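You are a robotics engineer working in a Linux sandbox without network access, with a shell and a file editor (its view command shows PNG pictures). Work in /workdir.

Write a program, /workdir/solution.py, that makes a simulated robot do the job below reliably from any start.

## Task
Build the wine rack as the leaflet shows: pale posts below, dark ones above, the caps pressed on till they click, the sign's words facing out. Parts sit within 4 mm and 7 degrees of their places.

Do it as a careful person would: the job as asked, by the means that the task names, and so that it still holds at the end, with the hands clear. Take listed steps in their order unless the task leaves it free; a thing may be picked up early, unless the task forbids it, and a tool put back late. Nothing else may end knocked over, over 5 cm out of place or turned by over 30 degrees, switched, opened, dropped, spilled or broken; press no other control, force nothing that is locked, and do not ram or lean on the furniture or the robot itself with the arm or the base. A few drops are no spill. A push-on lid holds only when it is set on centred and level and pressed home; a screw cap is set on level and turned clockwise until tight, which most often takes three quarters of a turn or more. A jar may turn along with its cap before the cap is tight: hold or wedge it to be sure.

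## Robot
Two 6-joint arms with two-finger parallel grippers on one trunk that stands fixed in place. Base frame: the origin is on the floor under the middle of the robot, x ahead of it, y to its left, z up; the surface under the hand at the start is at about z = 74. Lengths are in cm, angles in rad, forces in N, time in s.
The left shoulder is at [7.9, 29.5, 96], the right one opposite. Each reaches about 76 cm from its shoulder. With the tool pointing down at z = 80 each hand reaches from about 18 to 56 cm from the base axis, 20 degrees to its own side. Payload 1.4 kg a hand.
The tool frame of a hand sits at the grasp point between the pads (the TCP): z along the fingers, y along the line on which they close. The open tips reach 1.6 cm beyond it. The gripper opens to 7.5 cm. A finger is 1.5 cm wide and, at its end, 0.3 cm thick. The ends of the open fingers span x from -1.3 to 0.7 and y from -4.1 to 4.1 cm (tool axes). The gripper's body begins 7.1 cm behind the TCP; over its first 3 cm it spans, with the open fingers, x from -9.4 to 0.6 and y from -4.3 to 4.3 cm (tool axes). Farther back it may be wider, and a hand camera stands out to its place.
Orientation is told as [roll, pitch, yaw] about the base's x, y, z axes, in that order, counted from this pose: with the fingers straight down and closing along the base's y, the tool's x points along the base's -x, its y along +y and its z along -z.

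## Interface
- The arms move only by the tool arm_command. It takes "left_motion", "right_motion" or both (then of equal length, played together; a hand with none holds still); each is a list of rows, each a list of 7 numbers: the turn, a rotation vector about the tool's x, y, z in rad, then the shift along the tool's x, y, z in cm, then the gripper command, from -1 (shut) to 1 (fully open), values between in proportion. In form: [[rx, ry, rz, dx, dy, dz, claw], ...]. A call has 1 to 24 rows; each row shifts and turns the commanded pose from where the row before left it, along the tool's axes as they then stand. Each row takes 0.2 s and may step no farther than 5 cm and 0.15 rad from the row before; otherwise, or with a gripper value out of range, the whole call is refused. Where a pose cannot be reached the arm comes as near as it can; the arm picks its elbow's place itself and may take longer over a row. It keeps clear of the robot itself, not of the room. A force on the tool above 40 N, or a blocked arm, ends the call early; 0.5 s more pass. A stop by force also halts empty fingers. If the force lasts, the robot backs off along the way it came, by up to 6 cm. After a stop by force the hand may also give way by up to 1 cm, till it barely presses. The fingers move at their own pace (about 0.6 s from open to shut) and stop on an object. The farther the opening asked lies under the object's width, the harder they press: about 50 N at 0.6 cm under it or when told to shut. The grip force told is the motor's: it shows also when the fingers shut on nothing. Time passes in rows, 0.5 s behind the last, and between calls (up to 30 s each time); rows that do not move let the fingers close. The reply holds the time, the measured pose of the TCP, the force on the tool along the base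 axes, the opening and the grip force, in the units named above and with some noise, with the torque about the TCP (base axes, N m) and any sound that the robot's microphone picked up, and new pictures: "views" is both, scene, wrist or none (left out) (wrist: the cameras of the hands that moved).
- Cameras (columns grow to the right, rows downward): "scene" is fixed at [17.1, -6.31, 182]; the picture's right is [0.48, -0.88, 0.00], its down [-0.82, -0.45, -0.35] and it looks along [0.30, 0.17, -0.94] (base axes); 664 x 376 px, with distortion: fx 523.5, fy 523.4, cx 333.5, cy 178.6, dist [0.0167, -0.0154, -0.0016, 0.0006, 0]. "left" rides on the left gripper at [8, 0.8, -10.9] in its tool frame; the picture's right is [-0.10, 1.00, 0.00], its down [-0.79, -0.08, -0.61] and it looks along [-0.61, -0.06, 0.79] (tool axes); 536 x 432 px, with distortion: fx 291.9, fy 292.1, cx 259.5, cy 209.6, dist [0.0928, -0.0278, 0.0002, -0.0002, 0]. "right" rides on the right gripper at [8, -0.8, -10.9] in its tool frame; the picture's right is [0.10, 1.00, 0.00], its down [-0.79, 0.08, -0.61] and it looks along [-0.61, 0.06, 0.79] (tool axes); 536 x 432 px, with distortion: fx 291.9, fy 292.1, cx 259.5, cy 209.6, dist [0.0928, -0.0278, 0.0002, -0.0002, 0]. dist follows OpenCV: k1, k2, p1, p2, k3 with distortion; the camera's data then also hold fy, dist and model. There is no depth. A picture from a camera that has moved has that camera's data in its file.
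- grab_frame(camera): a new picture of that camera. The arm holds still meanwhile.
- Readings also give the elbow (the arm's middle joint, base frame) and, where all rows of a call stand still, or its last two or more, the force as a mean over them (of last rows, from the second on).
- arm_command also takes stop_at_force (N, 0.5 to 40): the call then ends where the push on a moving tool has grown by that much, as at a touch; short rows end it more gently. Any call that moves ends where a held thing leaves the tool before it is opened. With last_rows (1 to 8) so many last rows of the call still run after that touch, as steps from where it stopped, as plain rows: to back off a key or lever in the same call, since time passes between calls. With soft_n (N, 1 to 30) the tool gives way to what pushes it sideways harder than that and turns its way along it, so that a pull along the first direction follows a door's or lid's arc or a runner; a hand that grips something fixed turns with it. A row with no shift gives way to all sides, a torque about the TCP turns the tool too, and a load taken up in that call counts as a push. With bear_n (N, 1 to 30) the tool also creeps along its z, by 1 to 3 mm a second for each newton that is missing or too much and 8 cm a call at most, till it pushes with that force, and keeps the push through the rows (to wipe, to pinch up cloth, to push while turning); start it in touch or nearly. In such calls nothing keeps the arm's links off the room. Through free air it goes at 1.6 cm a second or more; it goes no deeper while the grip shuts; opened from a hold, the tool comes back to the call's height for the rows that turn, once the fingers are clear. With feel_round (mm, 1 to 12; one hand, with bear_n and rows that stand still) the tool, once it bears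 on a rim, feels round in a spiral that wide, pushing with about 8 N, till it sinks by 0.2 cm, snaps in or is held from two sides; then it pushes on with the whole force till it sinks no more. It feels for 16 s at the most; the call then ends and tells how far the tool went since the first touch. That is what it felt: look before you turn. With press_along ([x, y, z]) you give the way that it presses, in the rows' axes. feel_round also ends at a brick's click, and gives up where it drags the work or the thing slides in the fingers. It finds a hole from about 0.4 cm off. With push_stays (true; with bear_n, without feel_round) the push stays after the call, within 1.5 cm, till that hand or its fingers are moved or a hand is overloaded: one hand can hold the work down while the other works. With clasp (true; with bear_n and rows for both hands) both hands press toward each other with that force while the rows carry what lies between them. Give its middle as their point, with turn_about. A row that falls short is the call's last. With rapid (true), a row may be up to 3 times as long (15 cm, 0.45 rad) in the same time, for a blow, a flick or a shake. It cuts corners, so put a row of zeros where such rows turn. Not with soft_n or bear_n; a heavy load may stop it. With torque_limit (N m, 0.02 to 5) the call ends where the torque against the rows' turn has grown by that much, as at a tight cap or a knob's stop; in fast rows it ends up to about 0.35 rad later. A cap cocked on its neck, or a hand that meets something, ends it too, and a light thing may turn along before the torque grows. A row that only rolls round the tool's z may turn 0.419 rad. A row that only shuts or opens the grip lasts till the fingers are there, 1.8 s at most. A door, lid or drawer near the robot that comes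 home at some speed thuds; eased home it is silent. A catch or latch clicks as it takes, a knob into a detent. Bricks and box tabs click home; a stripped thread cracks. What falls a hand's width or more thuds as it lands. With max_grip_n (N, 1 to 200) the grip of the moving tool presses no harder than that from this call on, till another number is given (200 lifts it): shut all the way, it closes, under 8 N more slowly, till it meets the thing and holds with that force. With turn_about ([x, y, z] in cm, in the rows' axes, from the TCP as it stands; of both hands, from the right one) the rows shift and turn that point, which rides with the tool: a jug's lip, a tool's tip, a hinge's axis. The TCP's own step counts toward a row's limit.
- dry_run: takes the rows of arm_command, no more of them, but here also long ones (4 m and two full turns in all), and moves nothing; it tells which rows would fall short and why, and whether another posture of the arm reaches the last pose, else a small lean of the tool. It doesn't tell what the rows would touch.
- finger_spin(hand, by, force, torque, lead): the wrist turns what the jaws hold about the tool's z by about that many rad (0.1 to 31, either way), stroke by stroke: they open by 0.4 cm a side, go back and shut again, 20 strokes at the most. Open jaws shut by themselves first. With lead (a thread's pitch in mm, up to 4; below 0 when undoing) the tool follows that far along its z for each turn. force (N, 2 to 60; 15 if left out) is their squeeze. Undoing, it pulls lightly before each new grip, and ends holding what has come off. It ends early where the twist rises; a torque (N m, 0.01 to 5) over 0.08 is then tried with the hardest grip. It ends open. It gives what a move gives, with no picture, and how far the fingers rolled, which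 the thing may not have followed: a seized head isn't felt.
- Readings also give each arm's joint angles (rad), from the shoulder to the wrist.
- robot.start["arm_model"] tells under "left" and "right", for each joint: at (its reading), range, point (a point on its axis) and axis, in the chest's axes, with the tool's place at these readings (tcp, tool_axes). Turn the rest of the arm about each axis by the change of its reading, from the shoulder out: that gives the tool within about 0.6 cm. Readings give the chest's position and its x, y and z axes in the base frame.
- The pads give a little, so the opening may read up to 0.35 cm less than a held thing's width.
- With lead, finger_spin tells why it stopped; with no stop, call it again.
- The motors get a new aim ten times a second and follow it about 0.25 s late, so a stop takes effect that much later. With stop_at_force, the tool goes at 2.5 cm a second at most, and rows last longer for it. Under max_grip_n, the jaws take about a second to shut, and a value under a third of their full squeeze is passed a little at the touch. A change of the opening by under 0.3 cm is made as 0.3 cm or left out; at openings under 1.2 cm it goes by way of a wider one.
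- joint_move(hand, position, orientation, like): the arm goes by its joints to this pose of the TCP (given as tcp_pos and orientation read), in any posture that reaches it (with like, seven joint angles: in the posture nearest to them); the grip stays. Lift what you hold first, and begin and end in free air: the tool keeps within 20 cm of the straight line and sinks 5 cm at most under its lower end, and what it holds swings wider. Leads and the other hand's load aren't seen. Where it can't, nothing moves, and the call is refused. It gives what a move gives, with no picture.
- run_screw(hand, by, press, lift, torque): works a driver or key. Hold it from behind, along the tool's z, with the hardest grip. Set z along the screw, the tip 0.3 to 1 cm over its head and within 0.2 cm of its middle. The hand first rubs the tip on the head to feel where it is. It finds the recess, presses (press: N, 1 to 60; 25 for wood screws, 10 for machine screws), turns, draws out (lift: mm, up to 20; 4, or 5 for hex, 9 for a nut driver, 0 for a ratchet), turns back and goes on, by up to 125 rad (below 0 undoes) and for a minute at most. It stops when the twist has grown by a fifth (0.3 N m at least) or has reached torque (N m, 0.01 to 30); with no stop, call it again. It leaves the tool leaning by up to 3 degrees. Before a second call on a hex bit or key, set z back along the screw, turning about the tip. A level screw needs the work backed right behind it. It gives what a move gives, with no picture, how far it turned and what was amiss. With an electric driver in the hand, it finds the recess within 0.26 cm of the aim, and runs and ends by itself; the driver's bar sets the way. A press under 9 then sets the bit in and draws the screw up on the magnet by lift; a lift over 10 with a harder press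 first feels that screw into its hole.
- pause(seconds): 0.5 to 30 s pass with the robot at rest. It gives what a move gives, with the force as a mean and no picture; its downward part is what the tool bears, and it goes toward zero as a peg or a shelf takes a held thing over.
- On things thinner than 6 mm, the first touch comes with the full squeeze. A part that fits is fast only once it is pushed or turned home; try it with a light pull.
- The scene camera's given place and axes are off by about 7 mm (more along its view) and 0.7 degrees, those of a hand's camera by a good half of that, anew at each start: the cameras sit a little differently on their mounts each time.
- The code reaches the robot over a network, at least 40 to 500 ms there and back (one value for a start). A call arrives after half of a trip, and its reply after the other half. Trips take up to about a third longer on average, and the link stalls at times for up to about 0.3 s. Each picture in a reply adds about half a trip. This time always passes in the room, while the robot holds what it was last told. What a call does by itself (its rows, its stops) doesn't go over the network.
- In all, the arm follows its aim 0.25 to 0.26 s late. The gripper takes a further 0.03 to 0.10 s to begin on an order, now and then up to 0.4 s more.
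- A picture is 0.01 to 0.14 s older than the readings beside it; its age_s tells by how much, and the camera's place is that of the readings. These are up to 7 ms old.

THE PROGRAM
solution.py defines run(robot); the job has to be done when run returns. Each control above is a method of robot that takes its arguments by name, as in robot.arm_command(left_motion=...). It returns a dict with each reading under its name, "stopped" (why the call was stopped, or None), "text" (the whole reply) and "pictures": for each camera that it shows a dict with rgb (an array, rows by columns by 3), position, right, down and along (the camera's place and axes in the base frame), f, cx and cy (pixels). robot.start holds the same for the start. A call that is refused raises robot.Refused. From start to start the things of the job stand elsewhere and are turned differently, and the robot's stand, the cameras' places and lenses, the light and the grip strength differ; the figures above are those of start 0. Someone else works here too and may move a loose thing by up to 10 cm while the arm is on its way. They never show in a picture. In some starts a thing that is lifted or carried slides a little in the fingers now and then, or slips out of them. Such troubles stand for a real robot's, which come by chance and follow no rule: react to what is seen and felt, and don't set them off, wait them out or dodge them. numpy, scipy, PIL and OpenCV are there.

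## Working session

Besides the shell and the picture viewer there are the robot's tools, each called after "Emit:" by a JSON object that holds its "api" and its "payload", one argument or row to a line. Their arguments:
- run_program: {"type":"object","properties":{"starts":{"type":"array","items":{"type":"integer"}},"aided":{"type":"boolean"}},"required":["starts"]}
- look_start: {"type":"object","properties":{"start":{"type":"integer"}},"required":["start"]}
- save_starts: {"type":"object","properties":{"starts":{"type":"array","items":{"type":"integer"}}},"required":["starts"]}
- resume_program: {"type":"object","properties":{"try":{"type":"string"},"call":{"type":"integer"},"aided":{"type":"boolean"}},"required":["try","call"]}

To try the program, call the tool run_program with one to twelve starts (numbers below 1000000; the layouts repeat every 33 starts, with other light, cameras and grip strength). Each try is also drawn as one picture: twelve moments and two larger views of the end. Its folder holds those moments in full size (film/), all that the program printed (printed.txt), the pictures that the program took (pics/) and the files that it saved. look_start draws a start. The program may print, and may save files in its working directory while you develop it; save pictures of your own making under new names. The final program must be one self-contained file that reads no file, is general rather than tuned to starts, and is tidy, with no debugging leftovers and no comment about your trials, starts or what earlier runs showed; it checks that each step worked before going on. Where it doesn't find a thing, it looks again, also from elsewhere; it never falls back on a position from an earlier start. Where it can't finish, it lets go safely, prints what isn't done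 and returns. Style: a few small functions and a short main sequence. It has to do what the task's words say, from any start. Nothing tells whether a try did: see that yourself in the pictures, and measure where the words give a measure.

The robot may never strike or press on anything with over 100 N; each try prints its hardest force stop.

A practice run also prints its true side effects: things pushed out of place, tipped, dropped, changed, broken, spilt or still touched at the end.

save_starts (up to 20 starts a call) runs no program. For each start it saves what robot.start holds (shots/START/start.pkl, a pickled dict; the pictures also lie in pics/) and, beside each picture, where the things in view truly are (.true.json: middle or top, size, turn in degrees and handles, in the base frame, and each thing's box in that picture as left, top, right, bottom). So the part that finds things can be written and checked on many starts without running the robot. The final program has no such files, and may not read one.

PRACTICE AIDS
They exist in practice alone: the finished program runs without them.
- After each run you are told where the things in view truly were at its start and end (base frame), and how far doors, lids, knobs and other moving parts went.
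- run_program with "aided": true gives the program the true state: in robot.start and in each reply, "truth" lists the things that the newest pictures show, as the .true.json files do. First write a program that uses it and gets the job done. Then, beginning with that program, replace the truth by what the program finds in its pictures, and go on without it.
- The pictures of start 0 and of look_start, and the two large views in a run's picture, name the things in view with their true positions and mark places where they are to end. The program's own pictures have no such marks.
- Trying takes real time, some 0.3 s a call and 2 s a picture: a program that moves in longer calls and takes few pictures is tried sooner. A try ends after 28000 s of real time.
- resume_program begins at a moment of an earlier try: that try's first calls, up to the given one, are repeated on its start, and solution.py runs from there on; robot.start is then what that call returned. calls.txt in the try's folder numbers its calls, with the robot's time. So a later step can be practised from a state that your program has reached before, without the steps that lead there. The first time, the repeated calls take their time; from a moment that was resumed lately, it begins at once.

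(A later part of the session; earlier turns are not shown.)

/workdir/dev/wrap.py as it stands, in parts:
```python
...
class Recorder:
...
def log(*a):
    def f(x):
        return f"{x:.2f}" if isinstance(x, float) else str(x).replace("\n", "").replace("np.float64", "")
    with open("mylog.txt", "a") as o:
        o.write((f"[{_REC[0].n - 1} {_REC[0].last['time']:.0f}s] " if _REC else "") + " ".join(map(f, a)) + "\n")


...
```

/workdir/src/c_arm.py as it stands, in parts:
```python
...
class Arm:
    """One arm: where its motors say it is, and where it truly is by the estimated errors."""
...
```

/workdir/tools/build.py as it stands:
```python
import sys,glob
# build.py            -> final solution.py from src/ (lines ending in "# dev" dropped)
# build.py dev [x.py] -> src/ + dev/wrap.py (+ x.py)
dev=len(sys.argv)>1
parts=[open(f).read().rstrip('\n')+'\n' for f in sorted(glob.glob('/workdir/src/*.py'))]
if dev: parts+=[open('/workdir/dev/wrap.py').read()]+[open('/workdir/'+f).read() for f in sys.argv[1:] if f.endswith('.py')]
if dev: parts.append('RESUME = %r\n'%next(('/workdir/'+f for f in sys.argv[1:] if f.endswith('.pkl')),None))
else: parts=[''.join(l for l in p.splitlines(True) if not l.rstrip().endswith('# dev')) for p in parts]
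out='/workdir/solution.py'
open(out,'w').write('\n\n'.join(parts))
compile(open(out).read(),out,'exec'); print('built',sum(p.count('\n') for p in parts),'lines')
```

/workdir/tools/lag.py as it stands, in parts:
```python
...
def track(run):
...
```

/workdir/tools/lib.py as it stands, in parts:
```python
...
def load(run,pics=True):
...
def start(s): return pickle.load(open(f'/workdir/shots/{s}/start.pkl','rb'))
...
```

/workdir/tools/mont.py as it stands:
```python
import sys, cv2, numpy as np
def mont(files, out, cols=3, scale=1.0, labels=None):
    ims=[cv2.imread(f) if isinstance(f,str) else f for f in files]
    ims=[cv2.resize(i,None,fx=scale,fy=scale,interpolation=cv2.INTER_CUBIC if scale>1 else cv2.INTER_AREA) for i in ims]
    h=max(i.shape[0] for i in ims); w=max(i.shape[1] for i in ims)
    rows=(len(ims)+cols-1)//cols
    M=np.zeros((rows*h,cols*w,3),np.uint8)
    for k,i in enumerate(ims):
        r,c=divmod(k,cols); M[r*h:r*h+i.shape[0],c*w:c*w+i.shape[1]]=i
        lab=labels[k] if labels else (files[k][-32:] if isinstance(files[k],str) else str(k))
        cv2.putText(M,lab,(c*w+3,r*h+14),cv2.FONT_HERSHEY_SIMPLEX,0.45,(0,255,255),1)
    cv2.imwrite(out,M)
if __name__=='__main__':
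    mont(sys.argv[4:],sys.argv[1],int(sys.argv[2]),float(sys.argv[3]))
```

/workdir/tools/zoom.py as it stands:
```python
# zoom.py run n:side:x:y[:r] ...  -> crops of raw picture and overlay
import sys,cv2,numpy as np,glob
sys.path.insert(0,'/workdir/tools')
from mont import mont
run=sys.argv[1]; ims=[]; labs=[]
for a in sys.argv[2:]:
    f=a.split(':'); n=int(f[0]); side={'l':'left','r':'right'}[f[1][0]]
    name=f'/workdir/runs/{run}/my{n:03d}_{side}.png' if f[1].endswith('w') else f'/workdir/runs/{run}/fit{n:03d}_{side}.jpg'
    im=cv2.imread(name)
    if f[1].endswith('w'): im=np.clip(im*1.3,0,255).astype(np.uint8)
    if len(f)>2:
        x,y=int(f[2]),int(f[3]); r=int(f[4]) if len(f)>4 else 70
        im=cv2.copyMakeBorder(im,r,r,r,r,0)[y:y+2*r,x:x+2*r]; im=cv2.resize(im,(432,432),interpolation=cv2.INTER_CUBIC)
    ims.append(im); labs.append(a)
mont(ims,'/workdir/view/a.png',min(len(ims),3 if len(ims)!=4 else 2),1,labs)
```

Emit:
{"api": "run_program", "payload": {
  "starts": [4,10,25,32],
  "aided": true
}}

```text
start 4: the program crashed; ended at 48 s after 22 calls; force stops 0; side effects: none; picture: runs/014_start4/film.png
truly, at the start (base frame, cm): rack base middle [35.3, 12.7, 77.0], turned -90.0 degrees; scalloped rail middle [23.0, 47.6, 75.4], turned -94.0 degrees; scalloped rail middle [29.7, 47.3, 75.4], turned -86.0 degrees; scalloped rail middle [35.6, 46.9, 75.4], turned -87.0 degrees; scalloped rail middle [40.9, 46.9, 75.4], turned -90.0 degrees; scalloped rail middle [47.7, 47.7, 75.4], turned -89.0 degrees; scalloped rail middle [54.8, 46.2, 75.4], turned -93.0 degrees; dark post middle [48.1, -14.8, 80.6], turned -79.0 degrees; dark post middle [49.1, -19.9, 80.6], turned -79.0 degrees; dark post middle [50.1, -25.0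, 80.6], turned -79.0 degrees; dark post middle [51.1, -30.1, 80.6], turned -79.0 degrees; pale post middle [42.2, -15.9, 80.6], turned -79.0 degrees; pale post middle [43.2, -21.0, 80.6], turned -79.0 degrees; pale post middle [44.2, -26.1, 80.6], turned -79.0 degrees; pale post middle [45.2, -31.2, 80.6], turned -79.0 degrees; slate sign middle [23.2, -13.3, 76.5], turned -72.0 degrees
truly, at the end (base frame, cm): rack base middle [35.3, 12.7, 77.0], turned -90.0 degrees; scalloped rail middle [23.0, 47.6, 75.4], turned -94.0 degrees; scalloped rail middle [29.7, 47.3, 75.4], turned -86.0 degrees; scalloped rail middle [35.6, 46.9, 75.4], turned -87.0 degrees; scalloped rail middle [40.9, 46.9, 75.4], turned -90.0 degrees; scalloped rail middle [47.7, 47.7, 75.4], turned -89.0 degrees; scalloped rail middle [54.8, 46.2, 75.4], turned -93.0 degrees; dark post middle [48.1, -14.8, 80.6], turned -79.0 degrees; dark post middle [49.1, -19.9, 80.6], turned -79.0 degrees; dark post middle [50.1, -25.0, 80.6], turned -79.0 degrees; dark post middle [51.1, -30.1, 80.6], turned -79.0 degrees; pale post middle [42.2, -15.9, 80.6], turned -79.0 degrees; pale post middle [43.2, -21.0, 80.6], turned -79.0 degrees; pale post middle [44.2, -26.1, 80.6], turned -79.0 degrees; pale post middle [45.2, -31.2, 80.6], turned -79.0 degrees; slate sign middle [23.2, -13.3, 76.5], turned -72.0 degrees
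Traceback (most recent call last):
  File "solution.py", line 1467, in run
    build(rig)
    ~~~~~^^^^^
  File "solution.py", line 1459, in build
    bring(rig, seat)
    ~~~~~^^^^^^^^^^^
  File "solution.py", line 1422, in bring
    return carry(rig, part, seat, takings[part], leaving)
  File "solution.py", line 1405, in carry
    pick(rig, arm, part, way, G, q_take)
    ~~~~^^^^^^^^^^^^^^^^^^^^^^^^^^^^^^^^
  File "solution.py", line 1287, in pick
    if not is_seen(rig.look(arm), part):
                   ~~~~~~~~^^^^^
  File "solution.py", line 973, in look
    snap(self, tally)  # dev
    ~~~~^^^^^^^^^^^^^
  File "solution.py", line 1528, in snap
    [(a.errors.copy(), a.camera.T.copy(), a.bias.copy(), a.band.copy()) for a in rig.arms]), o)
                                                         ^^^^^^
AttributeError: 'Arm' object has no attribute 'band'

start 10: the program crashed; ended at 57 s after 23 calls; force stops 0; side effects: none; picture: runs/014_start10/film.png
truly, at the start (base frame, cm): rack base middle [39.3, 9.0, 77.0], turned -90.0 degrees; scalloped rail middle [24.7, 30.5, 75.4], turned -88.0 degrees; scalloped rail middle [29.7, 42.7, 75.4], turned -89.0 degrees; scalloped rail middle [36.0, 42.7, 75.4], turned -93.0 degrees; scalloped rail middle [40.8, 42.5, 75.4], turned -90.0 degrees; scalloped rail middle [45.3, 44.2, 75.4], turned -87.0 degrees; scalloped rail middle [53.6, 44.5, 75.4], turned -89.0 degrees; dark post middle [48.4, -17.9, 80.6], turned -90.0 degrees; dark post middle [48.4, -23.1, 80.6], turned -90.0 degrees; dark post middle [48.4, -28.3, 80.6], turned -90.0 degrees; dark post middle [48.4, -33.5, 80.6], turned -90.0 degrees; pale post middle [42.4, -17.9, 80.6], turned -90.0 degrees; pale post middle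 [42.4, -23.1, 80.6], turned -90.0 degrees; pale post middle [42.4, -28.3, 80.6], turned -90.0 degrees; pale post middle [42.4, -33.5, 80.6], turned -90.0 degrees; slate sign middle [27.1, -28.1, 76.5], turned -73.0 degrees
truly, at the end (base frame, cm): rack base middle [39.3, 9.0, 77.0], turned -90.0 degrees; scalloped rail middle [24.7, 30.5, 75.4], turned -88.0 degrees; scalloped rail middle [29.7, 42.7, 75.4], turned -89.0 degrees; scalloped rail middle [36.0, 42.7, 75.4], turned -93.0 degrees; scalloped rail middle [40.8, 42.5, 75.4], turned -90.0 degrees; scalloped rail middle [45.3, 44.2, 75.4], turned -87.0 degrees; scalloped rail middle [53.6, 44.5, 75.4], turned -89.0 degrees; dark post middle [48.4, -17.9, 80.6], turned -90.0 degrees; dark post middle [48.4, -23.1, 80.6], turned -90.0 degrees; dark post middle [48.4, -28.3, 80.6], turned -90.0 degrees; dark post middle [48.4, -33.5, 80.6], turned -90.0 degrees; pale post middle [42.4, -17.9, 80.6], turned -90.0 degrees; pale post middle [42.4, -23.1, 80.6], turned -90.0 degrees; pale post middle [42.4, -28.3, 80.6], turned -90.0 degrees; pale post middle [42.4, -33.5, 80.6], turned -90.0 degrees; slate sign middle [27.1, -28.1, 76.5], turned -73.0 degrees
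Traceback (most recent call last):
  File "solution.py", line 1467, in run
    build(rig)
    ~~~~~^^^^^
  File "solution.py", line 1459, in build
    bring(rig, seat)
    ~~~~~^^^^^^^^^^^
  File "solution.py", line 1422, in bring
    return carry(rig, part, seat, takings[part], leaving)
  File "solution.py", line 1405, in carry
    pick(rig, arm, part, way, G, q_take)
    ~~~~^^^^^^^^^^^^^^^^^^^^^^^^^^^^^^^^
  File "solution.py", line 1287, in pick
    if not is_seen(rig.look(arm), part):
                   ~~~~~~~~^^^^^
  File "solution.py", line 973, in look
    snap(self, tally)  # dev
    ~~~~^^^^^^^^^^^^^
  File "solution.py", line 1528, in snap
    [(a.errors.copy(), a.camera.T.copy(), a.bias.copy(), a.band.copy()) for a in rig.arms]), o)
                                                         ^^^^^^
AttributeError: 'Arm' object has no attribute 'band'

start 25: the program crashed; ended at 51 s after 23 calls; force stops 0; side effects: none; picture: runs/014_start25/film.png
truly, at the start (base frame, cm): rack base middle [39.3, 6.9, 77.0], turned -90.0 degrees; scalloped rail middle [21.1, 18.0, 75.4], turned 101.0 degrees; scalloped rail middle [29.4, 42.0, 75.4], turned -87.0 degrees; scalloped rail middle [35.9, 44.0, 75.4], turned -93.0 degrees; scalloped rail middle [41.9, 41.5, 75.4], turned -88.0 degrees; scalloped rail middle [48.1, 40.5, 75.4], turned -90.0 degrees; scalloped rail middle [54.7, 27.5, 75.4], turned -91.0 degrees; dark post middle [47.8, -14.2, 80.6], turned -90.0 degrees; dark post middle [47.7, -19.4, 80.6], turned -90.0 degrees; dark post middle [47.7, -24.6, 80.6], turned -90.0 degrees; dark post middle [47.7, -29.8, 80.6], turned -90.0 degrees; pale post middle [41.8, -14.2, 80.6], turned -90.0 degrees; pale post middle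 [41.7, -19.4, 80.6], turned -90.0 degrees; pale post middle [41.7, -24.6, 80.6], turned -90.0 degrees; pale post middle [41.7, -29.8, 80.6], turned -90.0 degrees; slate sign middle [23.0, -27.1, 76.5], turned -100.0 degrees
truly, at the end (base frame, cm): rack base middle [39.3, 6.9, 77.0], turned -90.0 degrees; scalloped rail middle [21.1, 18.0, 75.4], turned 101.0 degrees; scalloped rail middle [29.4, 42.0, 75.4], turned -87.0 degrees; scalloped rail middle [35.9, 44.0, 75.4], turned -93.0 degrees; scalloped rail middle [41.9, 41.5, 75.4], turned -88.0 degrees; scalloped rail middle [48.1, 40.5, 75.4], turned -90.0 degrees; scalloped rail middle [54.7, 27.5, 75.4], turned -91.0 degrees; dark post middle [47.8, -14.2, 80.6], turned -90.0 degrees; dark post middle [47.7, -19.4, 80.6], turned -90.0 degrees; dark post middle [47.7, -24.6, 80.6], turned -90.0 degrees; dark post middle [47.7, -29.8, 80.6], turned -90.0 degrees; pale post middle [41.8, -14.2, 80.6], turned -90.0 degrees; pale post middle [41.7, -19.4, 80.6], turned -90.0 degrees; pale post middle [41.7, -24.6, 80.6], turned -90.0 degrees; pale post middle [41.7, -29.8, 80.6], turned -90.0 degrees; slate sign middle [23.0, -27.1, 76.5], turned -100.0 degrees
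Traceback (most recent call last):
  File "solution.py", line 1467, in run
    build(rig)
    ~~~~~^^^^^
  File "solution.py", line 1459, in build
    bring(rig, seat)
    ~~~~~^^^^^^^^^^^
  File "solution.py", line 1422, in bring
    return carry(rig, part, seat, takings[part], leaving)
  File "solution.py", line 1405, in carry
    pick(rig, arm, part, way, G, q_take)
    ~~~~^^^^^^^^^^^^^^^^^^^^^^^^^^^^^^^^
  File "solution.py", line 1287, in pick
    if not is_seen(rig.look(arm), part):
                   ~~~~~~~~^^^^^
  File "solution.py", line 973, in look
    snap(self, tally)  # dev
    ~~~~^^^^^^^^^^^^^
  File "solution.py", line 1528, in snap
    [(a.errors.copy(), a.camera.T.copy(), a.bias.copy(), a.band.copy()) for a in rig.arms]), o)
                                                         ^^^^^^
AttributeError: 'Arm' object has no attribute 'band'

start 32: the program crashed; ended at 45 s after 21 calls; force stops 0; side effects: none; picture: runs/014_start32/film.png
truly, at the start (base frame, cm): rack base middle [32.2, 12.2, 77.0], turned -100.0 degrees; scalloped rail middle [25.3, 47.9, 75.4], turned -89.0 degrees; scalloped rail middle [31.1, 48.7, 75.4], turned -91.0 degrees; scalloped rail middle [36.3, 51.2, 75.4], turned 92.0 degrees; scalloped rail middle [40.8, 47.5, 75.4], turned -90.0 degrees; scalloped rail middle [46.0, 48.3, 75.4], turned -89.0 degrees; scalloped rail middle [57.3, 45.0, 75.4], turned 94.0 degrees; dark post middle [47.1, -11.2, 80.6], turned -81.0 degrees; dark post middle [47.9, -16.4, 80.6], turned -81.0 degrees; dark post middle [48.7, -21.5, 80.6], turned -81.0 degrees; dark post middle [49.5, -26.7, 80.6], turned -81.0 degrees; pale post middle [41.2, -12.2, 80.6], turned -81.0 degrees; pale post middle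 [42.0, -17.3, 80.6], turned -81.0 degrees; pale post middle [42.8, -22.4, 80.6], turned -81.0 degrees; pale post middle [43.6, -27.6, 80.6], turned -81.0 degrees; slate sign middle [24.0, -11.5, 76.5], turned -86.0 degrees
truly, at the end (base frame, cm): rack base middle [32.2, 12.2, 77.0], turned -100.0 degrees; scalloped rail middle [25.3, 47.9, 75.4], turned -89.0 degrees; scalloped rail middle [31.1, 48.7, 75.4], turned -91.0 degrees; scalloped rail middle [36.3, 51.2, 75.4], turned 92.0 degrees; scalloped rail middle [40.8, 47.5, 75.4], turned -90.0 degrees; scalloped rail middle [46.0, 48.3, 75.4], turned -89.0 degrees; scalloped rail middle [57.3, 45.0, 75.4], turned 94.0 degrees; dark post middle [47.1, -11.2, 80.6], turned -81.0 degrees; pale post middle [43.6, -27.6, 80.6], turned -81.0 degrees; slate sign middle [24.0, -11.5, 76.5], turned -86.0 degrees; brass cap middle [53.7, -14.8, 75.1], turned 3.0 degrees; brass cap middle [49.8, 13.4, 75.1], turned 65.0 degrees; sign rest middle [24.0, -11.5, 74.7], turned -86.0 degrees; parts board middle [42.4, -19.9, 74.9], turned -81.0 degrees; leaflet middle [67.1, 4.2, 87.3], turned -87.0 degrees
Traceback (most recent call last):
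  File "solution.py", line 1467, in run
    build(rig)
    ~~~~~^^^^^
  File "solution.py", line 1459, in build
    bring(rig, seat)
    ~~~~~^^^^^^^^^^^
  File "solution.py", line 1422, in bring
    return carry(rig, part, seat, takings[part], leaving)
  File "solution.py", line 1405, in carry
    pick(rig, arm, part, way, G, q_take)
    ~~~~^^^^^^^^^^^^^^^^^^^^^^^^^^^^^^^^
  File "solution.py", line 1287, in pick
    if not is_seen(rig.look(arm), part):
                   ~~~~~~~~^^^^^
  File "solution.py", line 973, in look
    snap(self, tally)  # dev
    ~~~~^^^^^^^^^^^^^
  File "solution.py", line 1528, in snap
    [(a.errors.copy(), a.camera.T.copy(), a.bias.copy(), a.band.copy()) for a in rig.arms]), o)
                                                         ^^^^^^
AttributeError: 'Arm' object has no attribute 'band'
```

```bash
cd /workdir && sed -i 's/, a.band.copy())/)/' dev/wrap.py && cat >> dev/wrap.py <<'EOF'


def guarded(f):
    def run(robot):
        try:
            f(robot)
        except Exception:
            log(_tb.format_exc().replace("\n", " | "))
            print("CRASH", _tb.format_exc().splitlines()[-1])
    return run
EOF
sed -i "s/parts.append('RESUME = %r\\\\n'/parts.append('run = guarded(run)\\\\nRESUME = %r\\\\n'/" tools/build.py && python3 tools/build.py dev && tail -3 solution.py
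```

```text
built 1543 lines

run = guarded(run)
RESUME = None
```

Emit:
{"api": "run_program", "payload": {
  "starts": [4,10,25,32],
  "aided": true
}}

```text
start 4: the program ran to its end; ended at 160 s after 97 calls; force stops 0; side effects: wr sign is still touched; picture: runs/015_start4/film.png
truly, at the start (base frame, cm): rack base middle [35.3, 12.7, 77.0], turned -90.0 degrees; scalloped rail middle [23.0, 47.6, 75.4], turned -94.0 degrees; scalloped rail middle [29.7, 47.3, 75.4], turned -86.0 degrees; scalloped rail middle [35.6, 46.9, 75.4], turned -87.0 degrees; scalloped rail middle [40.9, 46.9, 75.4], turned -90.0 degrees; scalloped rail middle [47.7, 47.7, 75.4], turned -89.0 degrees; scalloped rail middle [54.8, 46.2, 75.4], turned -93.0 degrees; dark post middle [48.1, -14.8, 80.6], turned -79.0 degrees; dark post middle [49.1, -19.9, 80.6], turned -79.0 degrees; dark post middle [50.1, -25.0, 80.6], turned -79.0 degrees; dark post middle [51.1, -30.1, 80.6], turned -79.0 degrees; pale post middle [42.2, -15.9, 80.6], turned -79.0 degrees; pale post middle [43.2, -21.0, 80.6], turned -79.0 degrees; pale post middle [44.2, -26.1, 80.6], turned -79.0 degrees; pale post middle [45.2, -31.2, 80.6], turned -79.0 degrees; slate sign middle [23.2, -13.3, 76.5], turned -72.0 degrees
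truly, at the end (base frame, cm): rack base middle [35.3, 12.6, 77.0], turned -90.0 degrees; scalloped rail middle [23.0, 47.6, 75.4], turned -94.0 degrees; scalloped rail middle [29.7, 47.3, 75.4], turned -86.0 degrees; scalloped rail middle [35.6, 46.9, 75.4], turned -87.0 degrees; scalloped rail middle [40.9, 46.9, 75.4], turned -90.0 degrees; scalloped rail middle [47.7, 47.7, 75.4], turned -89.0 degrees; scalloped rail middle [54.8, 46.2, 75.4], turned -93.0 degrees; dark post middle [48.1, -14.8, 80.6], turned -79.0 degrees; dark post middle [49.1, -19.9, 80.6], turned -79.0 degrees; dark post middle [50.1, -25.0, 80.6], turned -79.0 degrees; dark post middle [51.1, -30.1, 80.6], turned -79.0 degrees; pale post middle [42.2, -15.9, 80.6], turned -79.0 degrees; pale post middle [43.2, -21.0, 80.6], turned -79.0 degrees; slate sign middle [26.8, 12.6, 79.4], turned -90.0 degrees; brass cap middle [27.0, -30.6, 75.1], turned 172.0 degrees; brass cap middle [52.8, -5.4, 75.1], turned -175.0 degrees
Not done: the sign does not go on

start 10: the program ran to its end; ended at 138 s after 67 calls; force stops 0; side effects: none; picture: runs/015_start10/film.png
truly, at the start (base frame, cm): rack base middle [39.3, 9.0, 77.0], turned -90.0 degrees; scalloped rail middle [24.7, 30.5, 75.4], turned -88.0 degrees; scalloped rail middle [29.7, 42.7, 75.4], turned -89.0 degrees; scalloped rail middle [36.0, 42.7, 75.4], turned -93.0 degrees; scalloped rail middle [40.8, 42.5, 75.4], turned -90.0 degrees; scalloped rail middle [45.3, 44.2, 75.4], turned -87.0 degrees; scalloped rail middle [53.6, 44.5, 75.4], turned -89.0 degrees; dark post middle [48.4, -17.9, 80.6], turned -90.0 degrees; dark post middle [48.4, -23.1, 80.6], turned -90.0 degrees; dark post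 middle [48.4, -28.3, 80.6], turned -90.0 degrees; dark post middle [48.4, -33.5, 80.6], turned -90.0 degrees; pale post middle [42.4, -17.9, 80.6], turned -90.0 degrees; pale post middle [42.4, -23.1, 80.6], turned -90.0 degrees; pale post middle [42.4, -28.3, 80.6], turned -90.0 degrees; pale post middle [42.4, -33.5, 80.6], turned -90.0 degrees; slate sign middle [27.1, -28.1, 76.5], turned -73.0 degrees
truly, at the end (base frame, cm): rack base middle [39.3, 9.0, 77.0], turned -90.0 degrees; scalloped rail middle [23.4, 36.9, 75.4], turned -89.0 degrees; scalloped rail middle [29.7, 42.7, 75.4], turned -89.0 degrees; scalloped rail middle [36.0, 42.7, 75.4], turned -93.0 degrees; scalloped rail middle [40.8, 42.5, 75.4], turned -90.0 degrees; scalloped rail middle [45.3, 44.2, 75.4], turned -87.0 degrees; scalloped rail middle [53.6, 44.5, 75.4], turned -89.0 degrees; dark post middle [48.4, -17.9, 80.6], turned -90.0 degrees; dark post middle [48.4, -23.1, 80.6], turned -90.0 degrees; dark post middle [48.4, -28.3, 80.6], turned -90.0 degrees; dark post middle [48.4, -33.5, 80.6], turned -90.0 degrees; pale post middle [42.4, -17.9, 80.6], turned -90.0 degrees; pale post middle [42.4, -23.1, 80.6], turned -90.0 degrees; pale post middle [42.4, -28.3, 80.6], turned -90.0 degrees; pale post middle [42.4, -33.5, 80.6], turned -90.0 degrees; slate sign middle [30.8, 9.0, 77.9], turned -90.0 degrees
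Not done: the rail is not where it was

start 25: the program ran to its end; ended at 107 s after 56 calls; force stops 0; side effects: wr rail is still touched; picture: runs/015_start25/film.png
truly, at the start (base frame, cm): rack base middle [39.3, 6.9, 77.0], turned -90.0 degrees; scalloped rail middle [21.1, 18.0, 75.4], turned 101.0 degrees; scalloped rail middle [29.4, 42.0, 75.4], turned -87.0 degrees; scalloped rail middle [35.9, 44.0, 75.4], turned -93.0 degrees; scalloped rail middle [41.9, 41.5, 75.4], turned -88.0 degrees; scalloped rail middle [48.1, 40.5, 75.4], turned -90.0 degrees; scalloped rail middle [54.7, 27.5, 75.4], turned -91.0 degrees; dark post middle [47.8, -14.2, 80.6], turned -90.0 degrees; dark post middle [47.7, -19.4, 80.6], turned -90.0 degrees; dark post middle [47.7, -24.6, 80.6], turned -90.0 degrees; dark post middle [47.7, -29.8, 80.6], turned -90.0 degrees; pale post middle [41.8, -14.2, 80.6], turned -90.0 degrees; pale post middle [41.7, -19.4, 80.6], turned -90.0 degrees; pale post middle [41.7, -24.6, 80.6], turned -90.0 degrees; pale post middle [41.7, -29.8, 80.6], turned -90.0 degrees; slate sign middle [23.0, -27.1, 76.5], turned -100.0 degrees
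truly, at the end (base frame, cm): rack base middle [39.3, 6.9, 77.0], turned -90.0 degrees; scalloped rail middle [47.3, 7.0, 84.1], turned 90.0 degrees; scalloped rail middle [29.4, 42.0, 75.4], turned -87.0 degrees; scalloped rail middle [35.9, 44.0, 75.4], turned -93.0 degrees; scalloped rail middle [41.9, 41.5, 75.4], turned -88.0 degrees; scalloped rail middle [48.1, 40.5, 75.4], turned -90.0 degrees; scalloped rail middle [54.7, 27.5, 75.4], turned -91.0 degrees; dark post middle [47.8, -14.2, 80.6], turned -90.0 degrees; dark post middle [47.7, -19.4, 80.6], turned -90.0 degrees; dark post middle [47.7, -24.6, 80.6], turned -90.0 degrees; dark post middle [47.7, -29.8, 80.6], turned -90.0 degrees; pale post middle [41.8, -14.2, 80.6], turned -90.0 degrees; pale post middle [41.7, -19.4, 80.6], turned -90.0 degrees; pale post middle [41.7, -24.6, 80.6], turned -90.0 degrees; pale post middle [41.7, -29.8, 80.6], turned -90.0 degrees; slate sign middle [30.7, 6.9, 77.9], turned -89.0 degrees
Not done: the right arm did not get where it was sent

start 32: the program ran to its end; ended at 142 s after 83 calls; force stops 0; side effects: wr sign is still touched; picture: runs/015_start32/film.png
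truly, at the start (base frame, cm): rack base middle [32.2, 12.2, 77.0], turned -100.0 degrees; scalloped rail middle [25.3, 47.9, 75.4], turned -89.0 degrees; scalloped rail middle [31.1, 48.7, 75.4], turned -91.0 degrees; scalloped rail middle [36.3, 51.2, 75.4], turned 92.0 degrees; scalloped rail middle [40.8, 47.5, 75.4], turned -90.0 degrees; scalloped rail middle [46.0, 48.3, 75.4], turned -89.0 degrees; scalloped rail middle [57.3, 45.0, 75.4], turned 94.0 degrees; dark post middle [47.1, -11.2, 80.6], turned -81.0 degrees; dark post middle [47.9, -16.4, 80.6], turned -81.0 degrees; dark post middle [48.7, -21.5, 80.6], turned -81.0 degrees; dark post middle [49.5, -26.7, 80.6], turned -81.0 degrees; pale post middle [41.2, -12.2, 80.6], turned -81.0 degrees; pale post middle [42.0, -17.3, 80.6], turned -81.0 degrees; pale post middle [42.8, -22.4, 80.6], turned -81.0 degrees; pale post middle [43.6, -27.6, 80.6], turned -81.0 degrees; slate sign middle [24.0, -11.5, 76.5], turned -86.0 degrees
truly, at the end (base frame, cm): rack base middle [32.2, 12.2, 77.0], turned -100.0 degrees; scalloped rail middle [25.3, 47.9, 75.4], turned -89.0 degrees; scalloped rail middle [31.1, 48.7, 75.4], turned -91.0 degrees; scalloped rail middle [36.3, 51.2, 75.4], turned 92.0 degrees; scalloped rail middle [40.8, 47.5, 75.4], turned -90.0 degrees; scalloped rail middle [46.0, 48.3, 75.4], turned -89.0 degrees; scalloped rail middle [57.3, 45.0, 75.4], turned 94.0 degrees; dark post middle [47.1, -11.2, 80.6], turned -81.0 degrees; dark post middle [47.9, -16.4, 80.6], turned -81.0 degrees; dark post middle [48.7, -21.5, 80.6], turned -81.0 degrees; dark post middle [49.5, -26.7, 80.6], turned -81.0 degrees; pale post middle [41.2, -12.2, 80.6], turned -81.0 degrees; pale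 post middle [42.0, -17.3, 80.6], turned -81.0 degrees; pale post middle [42.8, -22.4, 80.6], turned -81.0 degrees; pale post middle [43.6, -27.6, 80.6], turned -81.0 degrees; slate sign middle [23.8, 14.3, 79.5], turned -100.0 degrees
Not done: the sign does not go on
```

```bash
cd /workdir; for s in 10 25; do echo == $s; grep -n -v found runs/015_start$s/mylog.txt | sed -n '/CARRY/,$p' | cut -d: -f2- | cut -c1-170 | grep -v '^\[[0-9]* [0-9]*s\]     ' ; done; echo; sed -n '/CARRY/,$p' runs/015_start4/mylog.txt | cut -c1-170 | head -50
```

```text
== 10
[19 39s] CARRY sign [ 27.17 -27.9   74.4 ] to [30.86  9.25 75.77] left grasp 18 way 0 cost 1.29 1.79
[19 39s] move right 1 [ 25.03 -34.01 101.99]
[20 49s] move left 2 [ 26.4  -25.04  81.28]
[26 62s] gripped sign 0.49 [-0.31 -0.04 -0.15 -0.   -0.01  0.  ]
[27 63s] move left 2 [30.9   9.43 82.31]
[28 67s] viewpoint right [45. 35.] 36.00 [ True  True]
[28 67s] move right 1 [19.56 -1.41 93.75]
[31 74s] look: change [[-0.34  0.43 -0.22] [-0.41  0.44 -0.3 ]] share 0.84 grip [0.3  0.   0.03 0.   0.01 0.  ]
[36 82s] look: change [[-0.07 -0.   -0.03] [-0.1   0.   -0.08]] share 0.76 grip [ 0.3  -0.    0.05  0.    0.02  0.  ]
[40 90s] hover [[-0.02 -0.17  0.94] [-0.05 -0.17  0.94]]
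[41 92s] PROBE sign 0 [[-0.16 -0.07  0.47] [-0.2  -0.07  0.47]] [0. 0.]
[45 99s] hover [[-0.12 -0.1   0.75] [-0.15 -0.1   0.74]]
[46 100s] PROBE sign 1 [[-0.08  0.05  0.43] [-0.08  0.04  0.49]] [0. 0.]
[50 108s] hover [[0.22 0.11 0.95] [0.23 0.11 0.95]]
[51 109s] PROBE sign 2 [[-0.11 -0.01  0.5 ] [-0.13 -0.01  0.5 ]] [ 0.01 -0.07]
[52 110s] look: change [[-0.04 -0.02 -0.05] [-0.03 -0.01 -0.07]] share 0.72 grip [ 0.3  -0.    0.05  0.    0.02  0.  ]
[56 118s] hover [[-0.08 -0.12  0.9 ] [-0.11 -0.13  0.91]]
[57 120s] PROBE sign 3 [[-0.1  -0.04  0.08] [-0.15 -0.04  0.07]] [0.06 0.08]
[58 122s] down [[0.18 0.08 0.14] [0.21 0.08 0.1 ]] [-1.   0.   4.4]
[59 123s] push 4 [[0.12 0.12 0.07] [0.14 0.12 0.03]] [0.3 0.7 8.4] 
[61 126s] SEATED? [[-0.04 -0.    0.13] [-0.09 -0.    0.12]] share 0.51 grip [0.33 0.   0.06 0.   0.02 0.  ]
[64 130s] checkpoint
[64 130s] CARRY rail [24.7  30.9  73.99] to [46.66  9.22 75.64] right grasp 7 way 9 cost 1.66 1.17
[64 130s] move left 1 [ 25.  34. 102.]
[65 134s] move right 1 [24.95 24.3  80.15]
== 25
[19 34s] CARRY sign [ 23.61 -26.88  74.4 ] to [30.93  7.26 75.71] left grasp 16 way 0 cost 1.36 1.29
[19 34s] move right 1 [ 25.73 -34.13 101.89]
[20 43s] move left 2 [ 23.95 -24.66  81.74]
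[26 54s] gripped sign 0.50 [ 0.52 -0.1   0.05  0.    0.02 -0.  ]
[27 56s] move left 3 [30.96  7.4  82.27]
[28 60s] viewpoint right [45. 35.] 36.00 [ True  True]
[28 60s] move right 1 [19.   -3.6  93.56]
[31 66s] look: change [[ 0.11 -0.28 -0.04] [ 0.09 -0.28 -0.05]] share 0.69 grip [-0.19 -0.    0.03  0.   -0.    0.  ]
[36 74s] look: change [[-0.04 -0.04 -0.03] [-0.08 -0.04 -0.  ]] share 0.70 grip [-0.21 -0.    0.04  0.   -0.01  0.  ]
[40 80s] hover [[ 0.06 -0.19  1.02] [ 0.07 -0.19  1.05]]
[41 82s] PROBE sign 0 [[-0.16 -0.01  0.33] [-0.16 -0.01  0.32]] [0. 0.]
[42 84s] down [[ 0.03  0.22 -0.04] [ 0.06  0.22 -0.09]] [ 0.  -0.5  3.7]
[43 85s] push 4 [[-0.07  0.13 -0.08] [-0.08  0.13 -0.15]] [-1.3  1.5  4.9] 
[45 87s] SEATED? [[-0.06  0.09 -0.04] [-0.09  0.09 -0.03]] share 0.71 grip [-0.21 -0.01  0.03  0.   -0.01  0.  ]
[48 91s] checkpoint
[48 91s] CARRY rail [21.02 18.19 73.99] to [46.72  7.6  75.61] right grasp 6 way 9 cost 1.26 1.55
[48 91s] move left 1 [ 25.  34. 102.]
[49 94s] move right 2 [22.24 12.48 80.5 ]
[54 102s] gripped rail 2.16 [ 0.22 -0.05 -0.02  0.01  0.   -0.  ]
[55 104s] move right 3 [46.84  3.3  84.29]

[19 34s] CARRY sign [ 23.15 -13.35  74.4 ] to [26.92 12.74 75.78] left grasp 12 way 0 cost 1.39 1.27
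[19 34s] move right 1 [ 25. -34. 102.]
[20 42s] move left 1 [ 23.15 -13.35  82.3 ]
[23 49s]     l 2 miss [0.04 0.01 0.07] [-0.04 -0.07 -0.03  0.06  0.04  0.06] [-1  1  1 -1 -1 -1] [ 0.04  0.06  0.02 -0.05 -0.04 -0.05]
[24 51s]     l 3 miss [0.01 0.01 0.01] [-0.01 -0.21  0.36 -0.26  0.04  0.08] [-1  1  1 -1 -1 -1] [-0.2 -0.4  0.3]
[25 52s] gripped sign 0.49 [ 0.02  0.02 -0.01 -0.   -0.   -0.  ]
[26 53s]     l 3 miss [-0.08  0.22 -0.69] [-0.05  0.87  0.05 -0.03 -0.16 -0.05] [-1 -1 -1  1 -1 -1] [ 0.07 -0.54 -0.01 -0.03  0.07 -0.01]
[26 53s] move left 2 [26.94 12.73 82.37]
[27 56s] viewpoint right [105.  22.] 36.00 [ True  True]
[27 56s] move right 1 [26.34 -9.24 89.86]
[29 63s]     l 4 miss [-0.1  -0.13 -0.05] [ 0.19 -0.2   0.29 -0.37 -0.3  -0.24] [ 1  1  1 -1 -1 -1] [-0.12 -0.35 -0.3   0.33  0.38  0.23]
[30 64s] look: change [[-0.1   0.04  0.15] [-0.09  0.05  0.08]] share 0.77 grip [-0.02 -0.   -0.15 -0.    0.   -0.  ]
[31 66s]     l 4 miss [0.21 0.11 0.19] [-0.32 -0.33 -0.05  0.08  0.3   0.06] [-1  1  1 -1 -1 -1] [ 0.2  -0.02 -0.25  0.25  0.08  0.17]
[32 68s]     l 4 miss [-0.13 -0.13 -0.04] [ 0.33 -0.29  0.43 -0.47 -0.15 -0.23] [ 1  1  1 -1 -1 -1] [-0.03  0.19 -0.55  0.59  0.19  0.33]
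[33 69s]     l 4 miss [ 0.13  0.01 -0.06] [-0.22  0.27 -0.25 -0.02  0.03  0.18] [-1  1  1 -1 -1 -1] [ 0.08  0.05 -0.43  0.59  0.17  0.24]
[34 71s]     l 4 miss [-0.08 -0.1  -0.  ] [ 0.24  0.2  -0.25  0.28 -0.04  0.09] [ 1  1  1 -1 -1 -1] [-0.04 -0.05 -0.3   0.45  0.19  0.2 ]
[35 72s] look: change [[-0.02  0.06  0.06] [-0.02  0.07  0.  ]] share 0.75 grip [-0.03 -0.   -0.17 -0.    0.01 -0.  ]
[36 74s]     l 4 miss [ 0.13  0.13 -0.03] [-0.43  0.06 -0.04 -0.03 -0.1  -0.07] [-1  1  1 -1 -1 -1] [ 0.39 -0.11 -0.27  0.48  0.29  0.27]
[37 75s]     l 4 miss [-0.14 -0.1  -0.09] [ 0.46  0.14  0.11 -0.16  0.19  0.19] [ 1  1  1 -1 -1 -1] [ 0.07 -0.2  -0.34  0.59  0.16  0.13]
[38 77s]     l 4 miss [ 0.04  0.08 -0.09] [-0.23  0.1   0.08 -0.17 -0.07  0.01] [-1  1  1 -1 -1 -1] [ 0.18 -0.25 -0.38  0.68  0.2   0.13]
[39 78s]     l 4 miss [-0.12 -0.2   0.06] [ 0.52  0.23 -0.43  0.47  0.13  0.26] [ 1  1  1 -1 -1 -1] [-0.08 -0.37 -0.17  0.44  0.13  0.  ]
[39 78s] hover [[-0.09 -0.2   1.03] [-0.12 -0.19  1.  ]]
[40 80s]     l 3 miss [-0.   -0.15  0.67] [ 0.19 -0.78 -0.73  1.55 -0.04  0.01] [-1  1  1 -1 -1 -1] [ 0.6 -0.4  7.7]
[40 80s] PROBE sign 0 [[ 0.01 -0.16  0.67] [-0.01 -0.16  0.67]] [0. 0.]
[41 81s]     l 4 miss [0.   0.05 0.07] [-0.09 -0.4   0.32 -0.22 -0.03 -0.02] [-1  1  1 -1 -1 -1] [ 0.02  0.03 -0.49  0.66  0.16  0.03]
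[41 81s] hover [[0.02 0.03 1.01] [0.03 0.03 1.03]]
[42 82s]     l 3 miss [0.01 0.06 0.67] [-0.11 -1.28 -0.03  1.   -0.03 -0.04] [-1  1  1 -1 -1 -1] [-1.3  0.5  6. ]
[42 82s] PROBE sign 1 [[0.01 0.04 0.65] [0.02 0.04 0.68]] [0. 0.]
[43 84s]     l 4 miss [-0.12 -0.03 -0.11] [ 0.2   0.5  -0.3   0.34 -0.03  0.17] [ 1  1  1 -1 -1 -1] [-0.18 -0.47 -0.19  0.32  0.2  -0.15]
[44 86s]     l 4 miss [0.13 0.11 0.  ] [-0.34 -0.39  0.45 -0.59  0.01 -0.08] [-1  1  1 -1 -1 -1] [ 0.06 -0.2  -0.51  0.73  0.19 -0.09]
[45 87s]     l 4 miss [-0.08 -0.06  0.05] [ 0.23 -0.07 -0.01  0.2  -0.06 -0.48] [ 1  1  1 -1 -1 -1] [-0.05 -0.16 -0.5   0.63  0.21  0.15]
[46 89s]     l 4 miss [0.18 0.06 0.06] [-0.36  0.2  -0.44  0.38 -0.02 -0.15] [-1  1  1 -1 -1 -1] [ 0.13 -0.26 -0.28  0.44  0.23  0.22]
[46 89s] hover [[0.16 0.06 1.01] [0.19 0.06 1.  ]]
[47 90s]     l 3 miss [ 0.1  -0.12  0.67] [ 0.03 -0.73 -0.83  1.56  0.02 -0.18] [ 1  1  1 -1 -1 -1] [1.4 0.2 8.2]
[47 90s] PROBE sign 2 [[ 0.12 -0.12  0.67] [ 0.09 -0.12  0.67]] [ 0.01 -0.07]
[48 91s] look: change [[-0.09  0.12 -0.01] [-0.07  0.12 -0.02]] share 0.81 grip [-0.03 -0.   -0.19  0.    0.01 -0.  ]
[49 93s]     l 4 miss [ 0.12  0.06 -0.  ] [-0.23 -0.03  0.03 -0.18  0.11  0.1 ] [-1  1  1 -1 -1 -1] [ 0.36 -0.23 -0.31  0.62  0.11  0.12]
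[50 94s]     l 4 miss [-0.16 -0.14  0.01] [ 0.45 -0.14  0.15 -0.07 -0.02 -0.13] [ 1  1  1 -1 -1 -1] [ 0.04 -0.14 -0.42  0.67  0.13  0.21]
[51 96s]     l 4 miss [-0.03  0.09 -0.06] [-0.15  0.22 -0.1   0.19 -0.09  0.09] [-1  1  1 -1 -1 -1] [ 0.12 -0.25 -0.37  0.57  0.17  0.16]
[52 97s]     l 4 miss [-0.09 -0.1  -0.03] [ 0.24  0.1  -0.07  0.03 -0.03  0.17] [ 1  1  1 -1 -1 -1] [-0.01 -0.3  -0.34  0.56  0.19  0.08]
[53 98s] look: change [[-0.03 -0.05 -0.02] [-0.05 -0.05 -0.03]] share 0.80 grip [-0.03 -0.   -0.2   0.    0.01 -0.  ]
[54 100s]     l 4 miss [ 0.01  0.07 -0.01] [-0.25 -0.1   0.12 -0.09 -0.2   0.01] [-1  1  1 -1 -1 -1] [ 0.24 -0.2  -0.46  0.64  0.38  0.06]
[54 100s] hover [[-0.    0.06  0.93] [ 0.03  0.06  0.95]]
[55 101s]     l 3 miss [-0.05  0.05  0.02] [-0.03 -0.25  0.29 -0.16 -0.08 -0.  ] [-1  1  1 -1 -1 -1] [-0.1  0.7  0.6]
[55 101s] PROBE sign 3 [[-0.05  0.04  0.01] [-0.05  0.03  0.03]] [0.06 0.08]
[56 104s]     l 8 miss [ 0.21 -0.24  0.38] [ 0.4  -0.01 -1.08  1.13  0.64  0.18] [-1  1  1 -1 -1 -1] [ 0.5 -3.1  7.4]
[56 104s] down [[ 0.26 -0.24  0.31] [ 0.23 -0.24  0.25]] [ 0.5 -3.1  7.4]
[57 105s]     l 1 miss [ 0.17 -0.26  0.35] [ 0.41 -0.13 -0.86  0.86  0.51  0.16] [-1  1  1 -1 -1 -1] [ 0.1 -2.3 11.4]
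[57 105s] push 4 [[ 0.21 -0.25  0.27] [ 0.18 -0.25  0.24]] [ 0.1 -2.3 11.4] 
[59 106s] SEATED? [[ 0.06 -0.15  0.42] [ 0.02 -0.15  0.26]] share 0.72 grip [ 0.   -0.   -0.25  0.    0.02 -0.  ]
```

```bash
cd /workdir && cat > tools/last.py <<'EOF'
# last.py run [n0 [n1]] : calls with stop reasons / extra text / commanded vs measured
import sys; sys.path.insert(0,'/workdir/tools')
from lag import *
run=sys.argv[1]; L=load(run,False); O=track(run)
n0=int(sys.argv[2]) if len(sys.argv)>2 else L[-1]['n']-1; n1=int(sys.argv[3]) if len(sys.argv)>3 else n0+5
for d in L:
    if n0<=d['n']<=n1:
        extra=[l for l in d['text'].splitlines() if not l.startswith(('time','left','right','chest'))]
        print(d['n'],d['time'],d['stopped'],extra)
        for o in O:
            if o['n']==d['n'] and o['rows']: print('   ',o['side'],o['rows'],'q',o['q'],'cmd-q',np.degrees(o['cmd']-o['q']),'F',o['force'],'gap',o['gap'])
EOF
python3 tools/last.py 015_start25 54; python3 - <<'EOF'
import sys; sys.path.insert(0,'/workdir/tools')
from lib import *
L=load('015_start25',False)
for t in L[45]['truth']:
    if t['name'] in('rack base','slate sign'): print(t)
print(Arm('right',start(25)).range.T)
EOF
```

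```text
54 102.2 None []
    right 2 q [ 1.18  0.84  1.51  0.54  1.37 -0.59] cmd-q [ 0.2   0.73 -0.76 -0.11  0.19  0.42] F [-1.  -2.8 -0.1] gap 2.16
55 103.6 None []
    right 4 q [ 1.18  0.78  1.5   0.65  1.38 -0.59] cmd-q [ 0.15 -1.2  -1.05 -0.07  0.26  0.19] F [ 0.7 -0.7 -3. ] gap 2.16
56 106.9 None []
    right 12 q [ 0.63  1.13  0.6   1.25  1.27 -0.95] cmd-q [ 0.15 -1.8   4.33 -2.48 -0.75 -0.22] F [ 2.7  1.8 -0.7] gap 2.16
{'name': 'rack base', 'centre': [39.3, 6.9, 77.0], 'size': [32.0, 19.7, 6.0], 'yaw': -90.0, 'tilt': 0, 'foot_top_z': [74.0, 80.0]}
{'name': 'slate sign', 'centre': [30.7, 6.9, 77.9], 'size': [7.0, 0.6, 4.2], 'yaw': -89.0, 'tilt': 1, 'foot_top_z': [75.8, 80.1]}
[[-2.58 -1.54  0.03 -1.54  0.03 -2.06]
 [ 3.02  2.06  3.05  1.54  3.11  2.06]]
```

View /workdir/runs/015_start25/film.png

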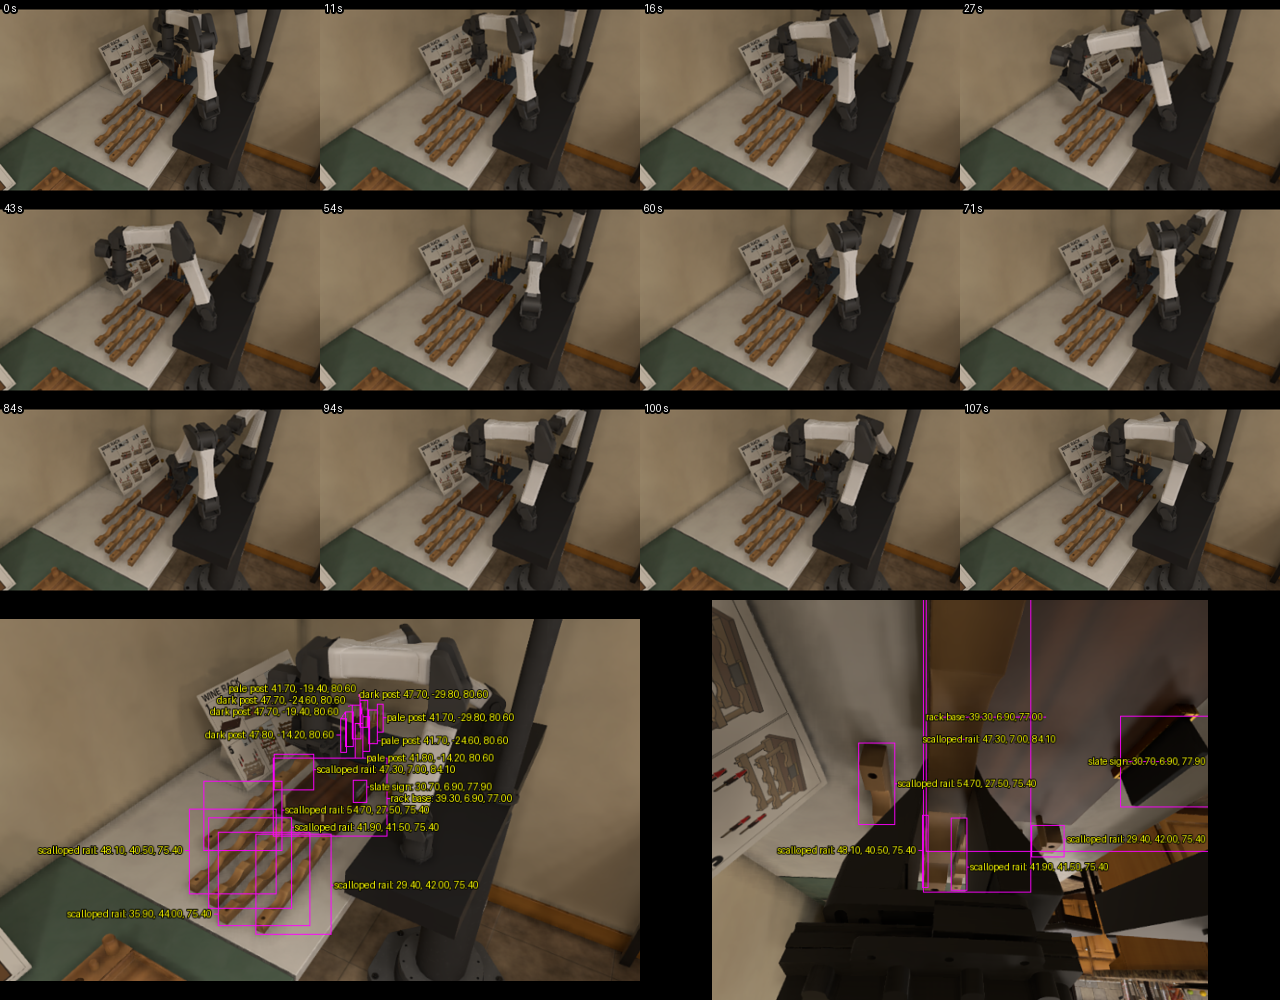

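```bash
cd /workdir && cat dev/dragtest.py | head -60; python3 - <<'EOF'
import sys,pickle; sys.path.insert(0,'/workdir/tools')
from lib import *
for s in (4,10,25,32):
    f=open(f'/workdir/runs/015_start{s}/est.pkl','rb'); E=[]
    while True:
        try: E.append(pickle.load(f))
        except EOFError: break
    for e in E[:1]+E[-1:]:
        print(s,e[0],' '.join(f"{k[0]}{T[2,3]-74:.2f}:{t[1]}/{t[0]}" for k,T,st,t in e[1] if t is not None))
EOF
```

```text
def run(robot):
    robot = Recorder(robot)
    print(robot.start.keys())
    L, R = arms = [Arm(s, robot.start) for s in ("left", "right")]
    mid = (L.reading[:3, 3] + R.reading[:3, 3]) / 2
    T0 = [a.reading.copy() for a in arms]
    for k in range(1, 9):
        f = k / 8
        M = flat(*(mid + [-6 * f, 0, 0]), np.radians(62) * f) @ shift(*-mid)
        rows = {}
        for arm, T in zip(arms, T0):
            W = T.copy(); W[:3, 3] = (M @ T)[:3, 3]
            q, ok = arm.solve(W, arm.aim)
            arm.opening = 0.0
            rows[arm.side + "_motion"] = arm.rows([q])[0]
            arm.aim = q
        n = max(map(len, rows.values())) + 1
        rows = {k: v + [[0] * 6 + [-1]] * (n - len(v)) for k, v in rows.items()}
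        reply = robot.arm_command(**rows)
        print(reply["stopped"], reply["left_tcp_pos"], reply["right_tcp_pos"], reply["left_wrist_force"], reply["right_wrist_force"])
    robot.arm_command(left_motion=[[0] * 6 + [0]] * 3 + [[0, 0, 0, 0, 0, -3, 0]] * 3, right_motion=[[0] * 6 + [0]] * 3 + [[0, 0, 0, 0, 0, -3, 0]] * 3)
4 22 m-0.01:55/55 p0.80:58/63 p0.81:54/60 p0.80:36/36 d0.80:0/6 d0.80:4/8 d0.80:29/37 c-0.00:12/14 s0.00:38/80 s0.40:48/70
4 96 b0.11:156/257 m-0.00:12/20 r-0.00:7/21 r-0.00:2/6 d0.79:21/22 d0.80:5/6 c0.00:9/9 s2.17:26/35
10 23 m-0.00:78/82 p0.80:78/83 p0.80:98/103 d0.80:3/5 d0.80:3/8 c-0.00:12/18 s-0.00:43/84 s0.40:35/45
10 67 b0.11:45/69 r-0.01:0/126 r-0.00:39/57 r-0.00:48/63 r0.00:15/16 r0.00:14/20 r0.00:13/15
25 23 m-0.01:60/60 s0.00:58/91 s0.40:47/66
25 51 b0.07:94/133 r-0.01:97/139 r-0.00:43/52 r0.00:22/30 r-0.00:38/38 r0.00:9/9 s1.74:31/45
32 21 b0.08:76/137 m-0.01:56/56 r-0.00:7/7 r-0.00:32/33 c-0.00:14/14 s0.00:46/89 s0.40:40/60
32 82 b0.09:222/398 m-0.01:25/28 r-0.00:27/29 r-0.00:16/21 r0.00:7/7 r-0.00:42/42 p0.80:6/6 p0.81:14/14 d0.80:0/1 d0.80:0/2 d0.80:4/4 d0.80:11/11 c-0.00:12/12 c-0.00:9/9 c0.00:0/8 s2.47:17/44
```

```bash
cd /workdir && python3 tools/zoom.py 015_start4 53:l 53:r && cp view/a.png view/b.png && python3 tools/zoom.py 015_start4 53:l:262:130:60 53:lw:262:130:60 53:r:262:100:60 53:rw:262:100:60 59:rw:262:100:60 59:lw:262:130:60
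```

```text
(no output)
```

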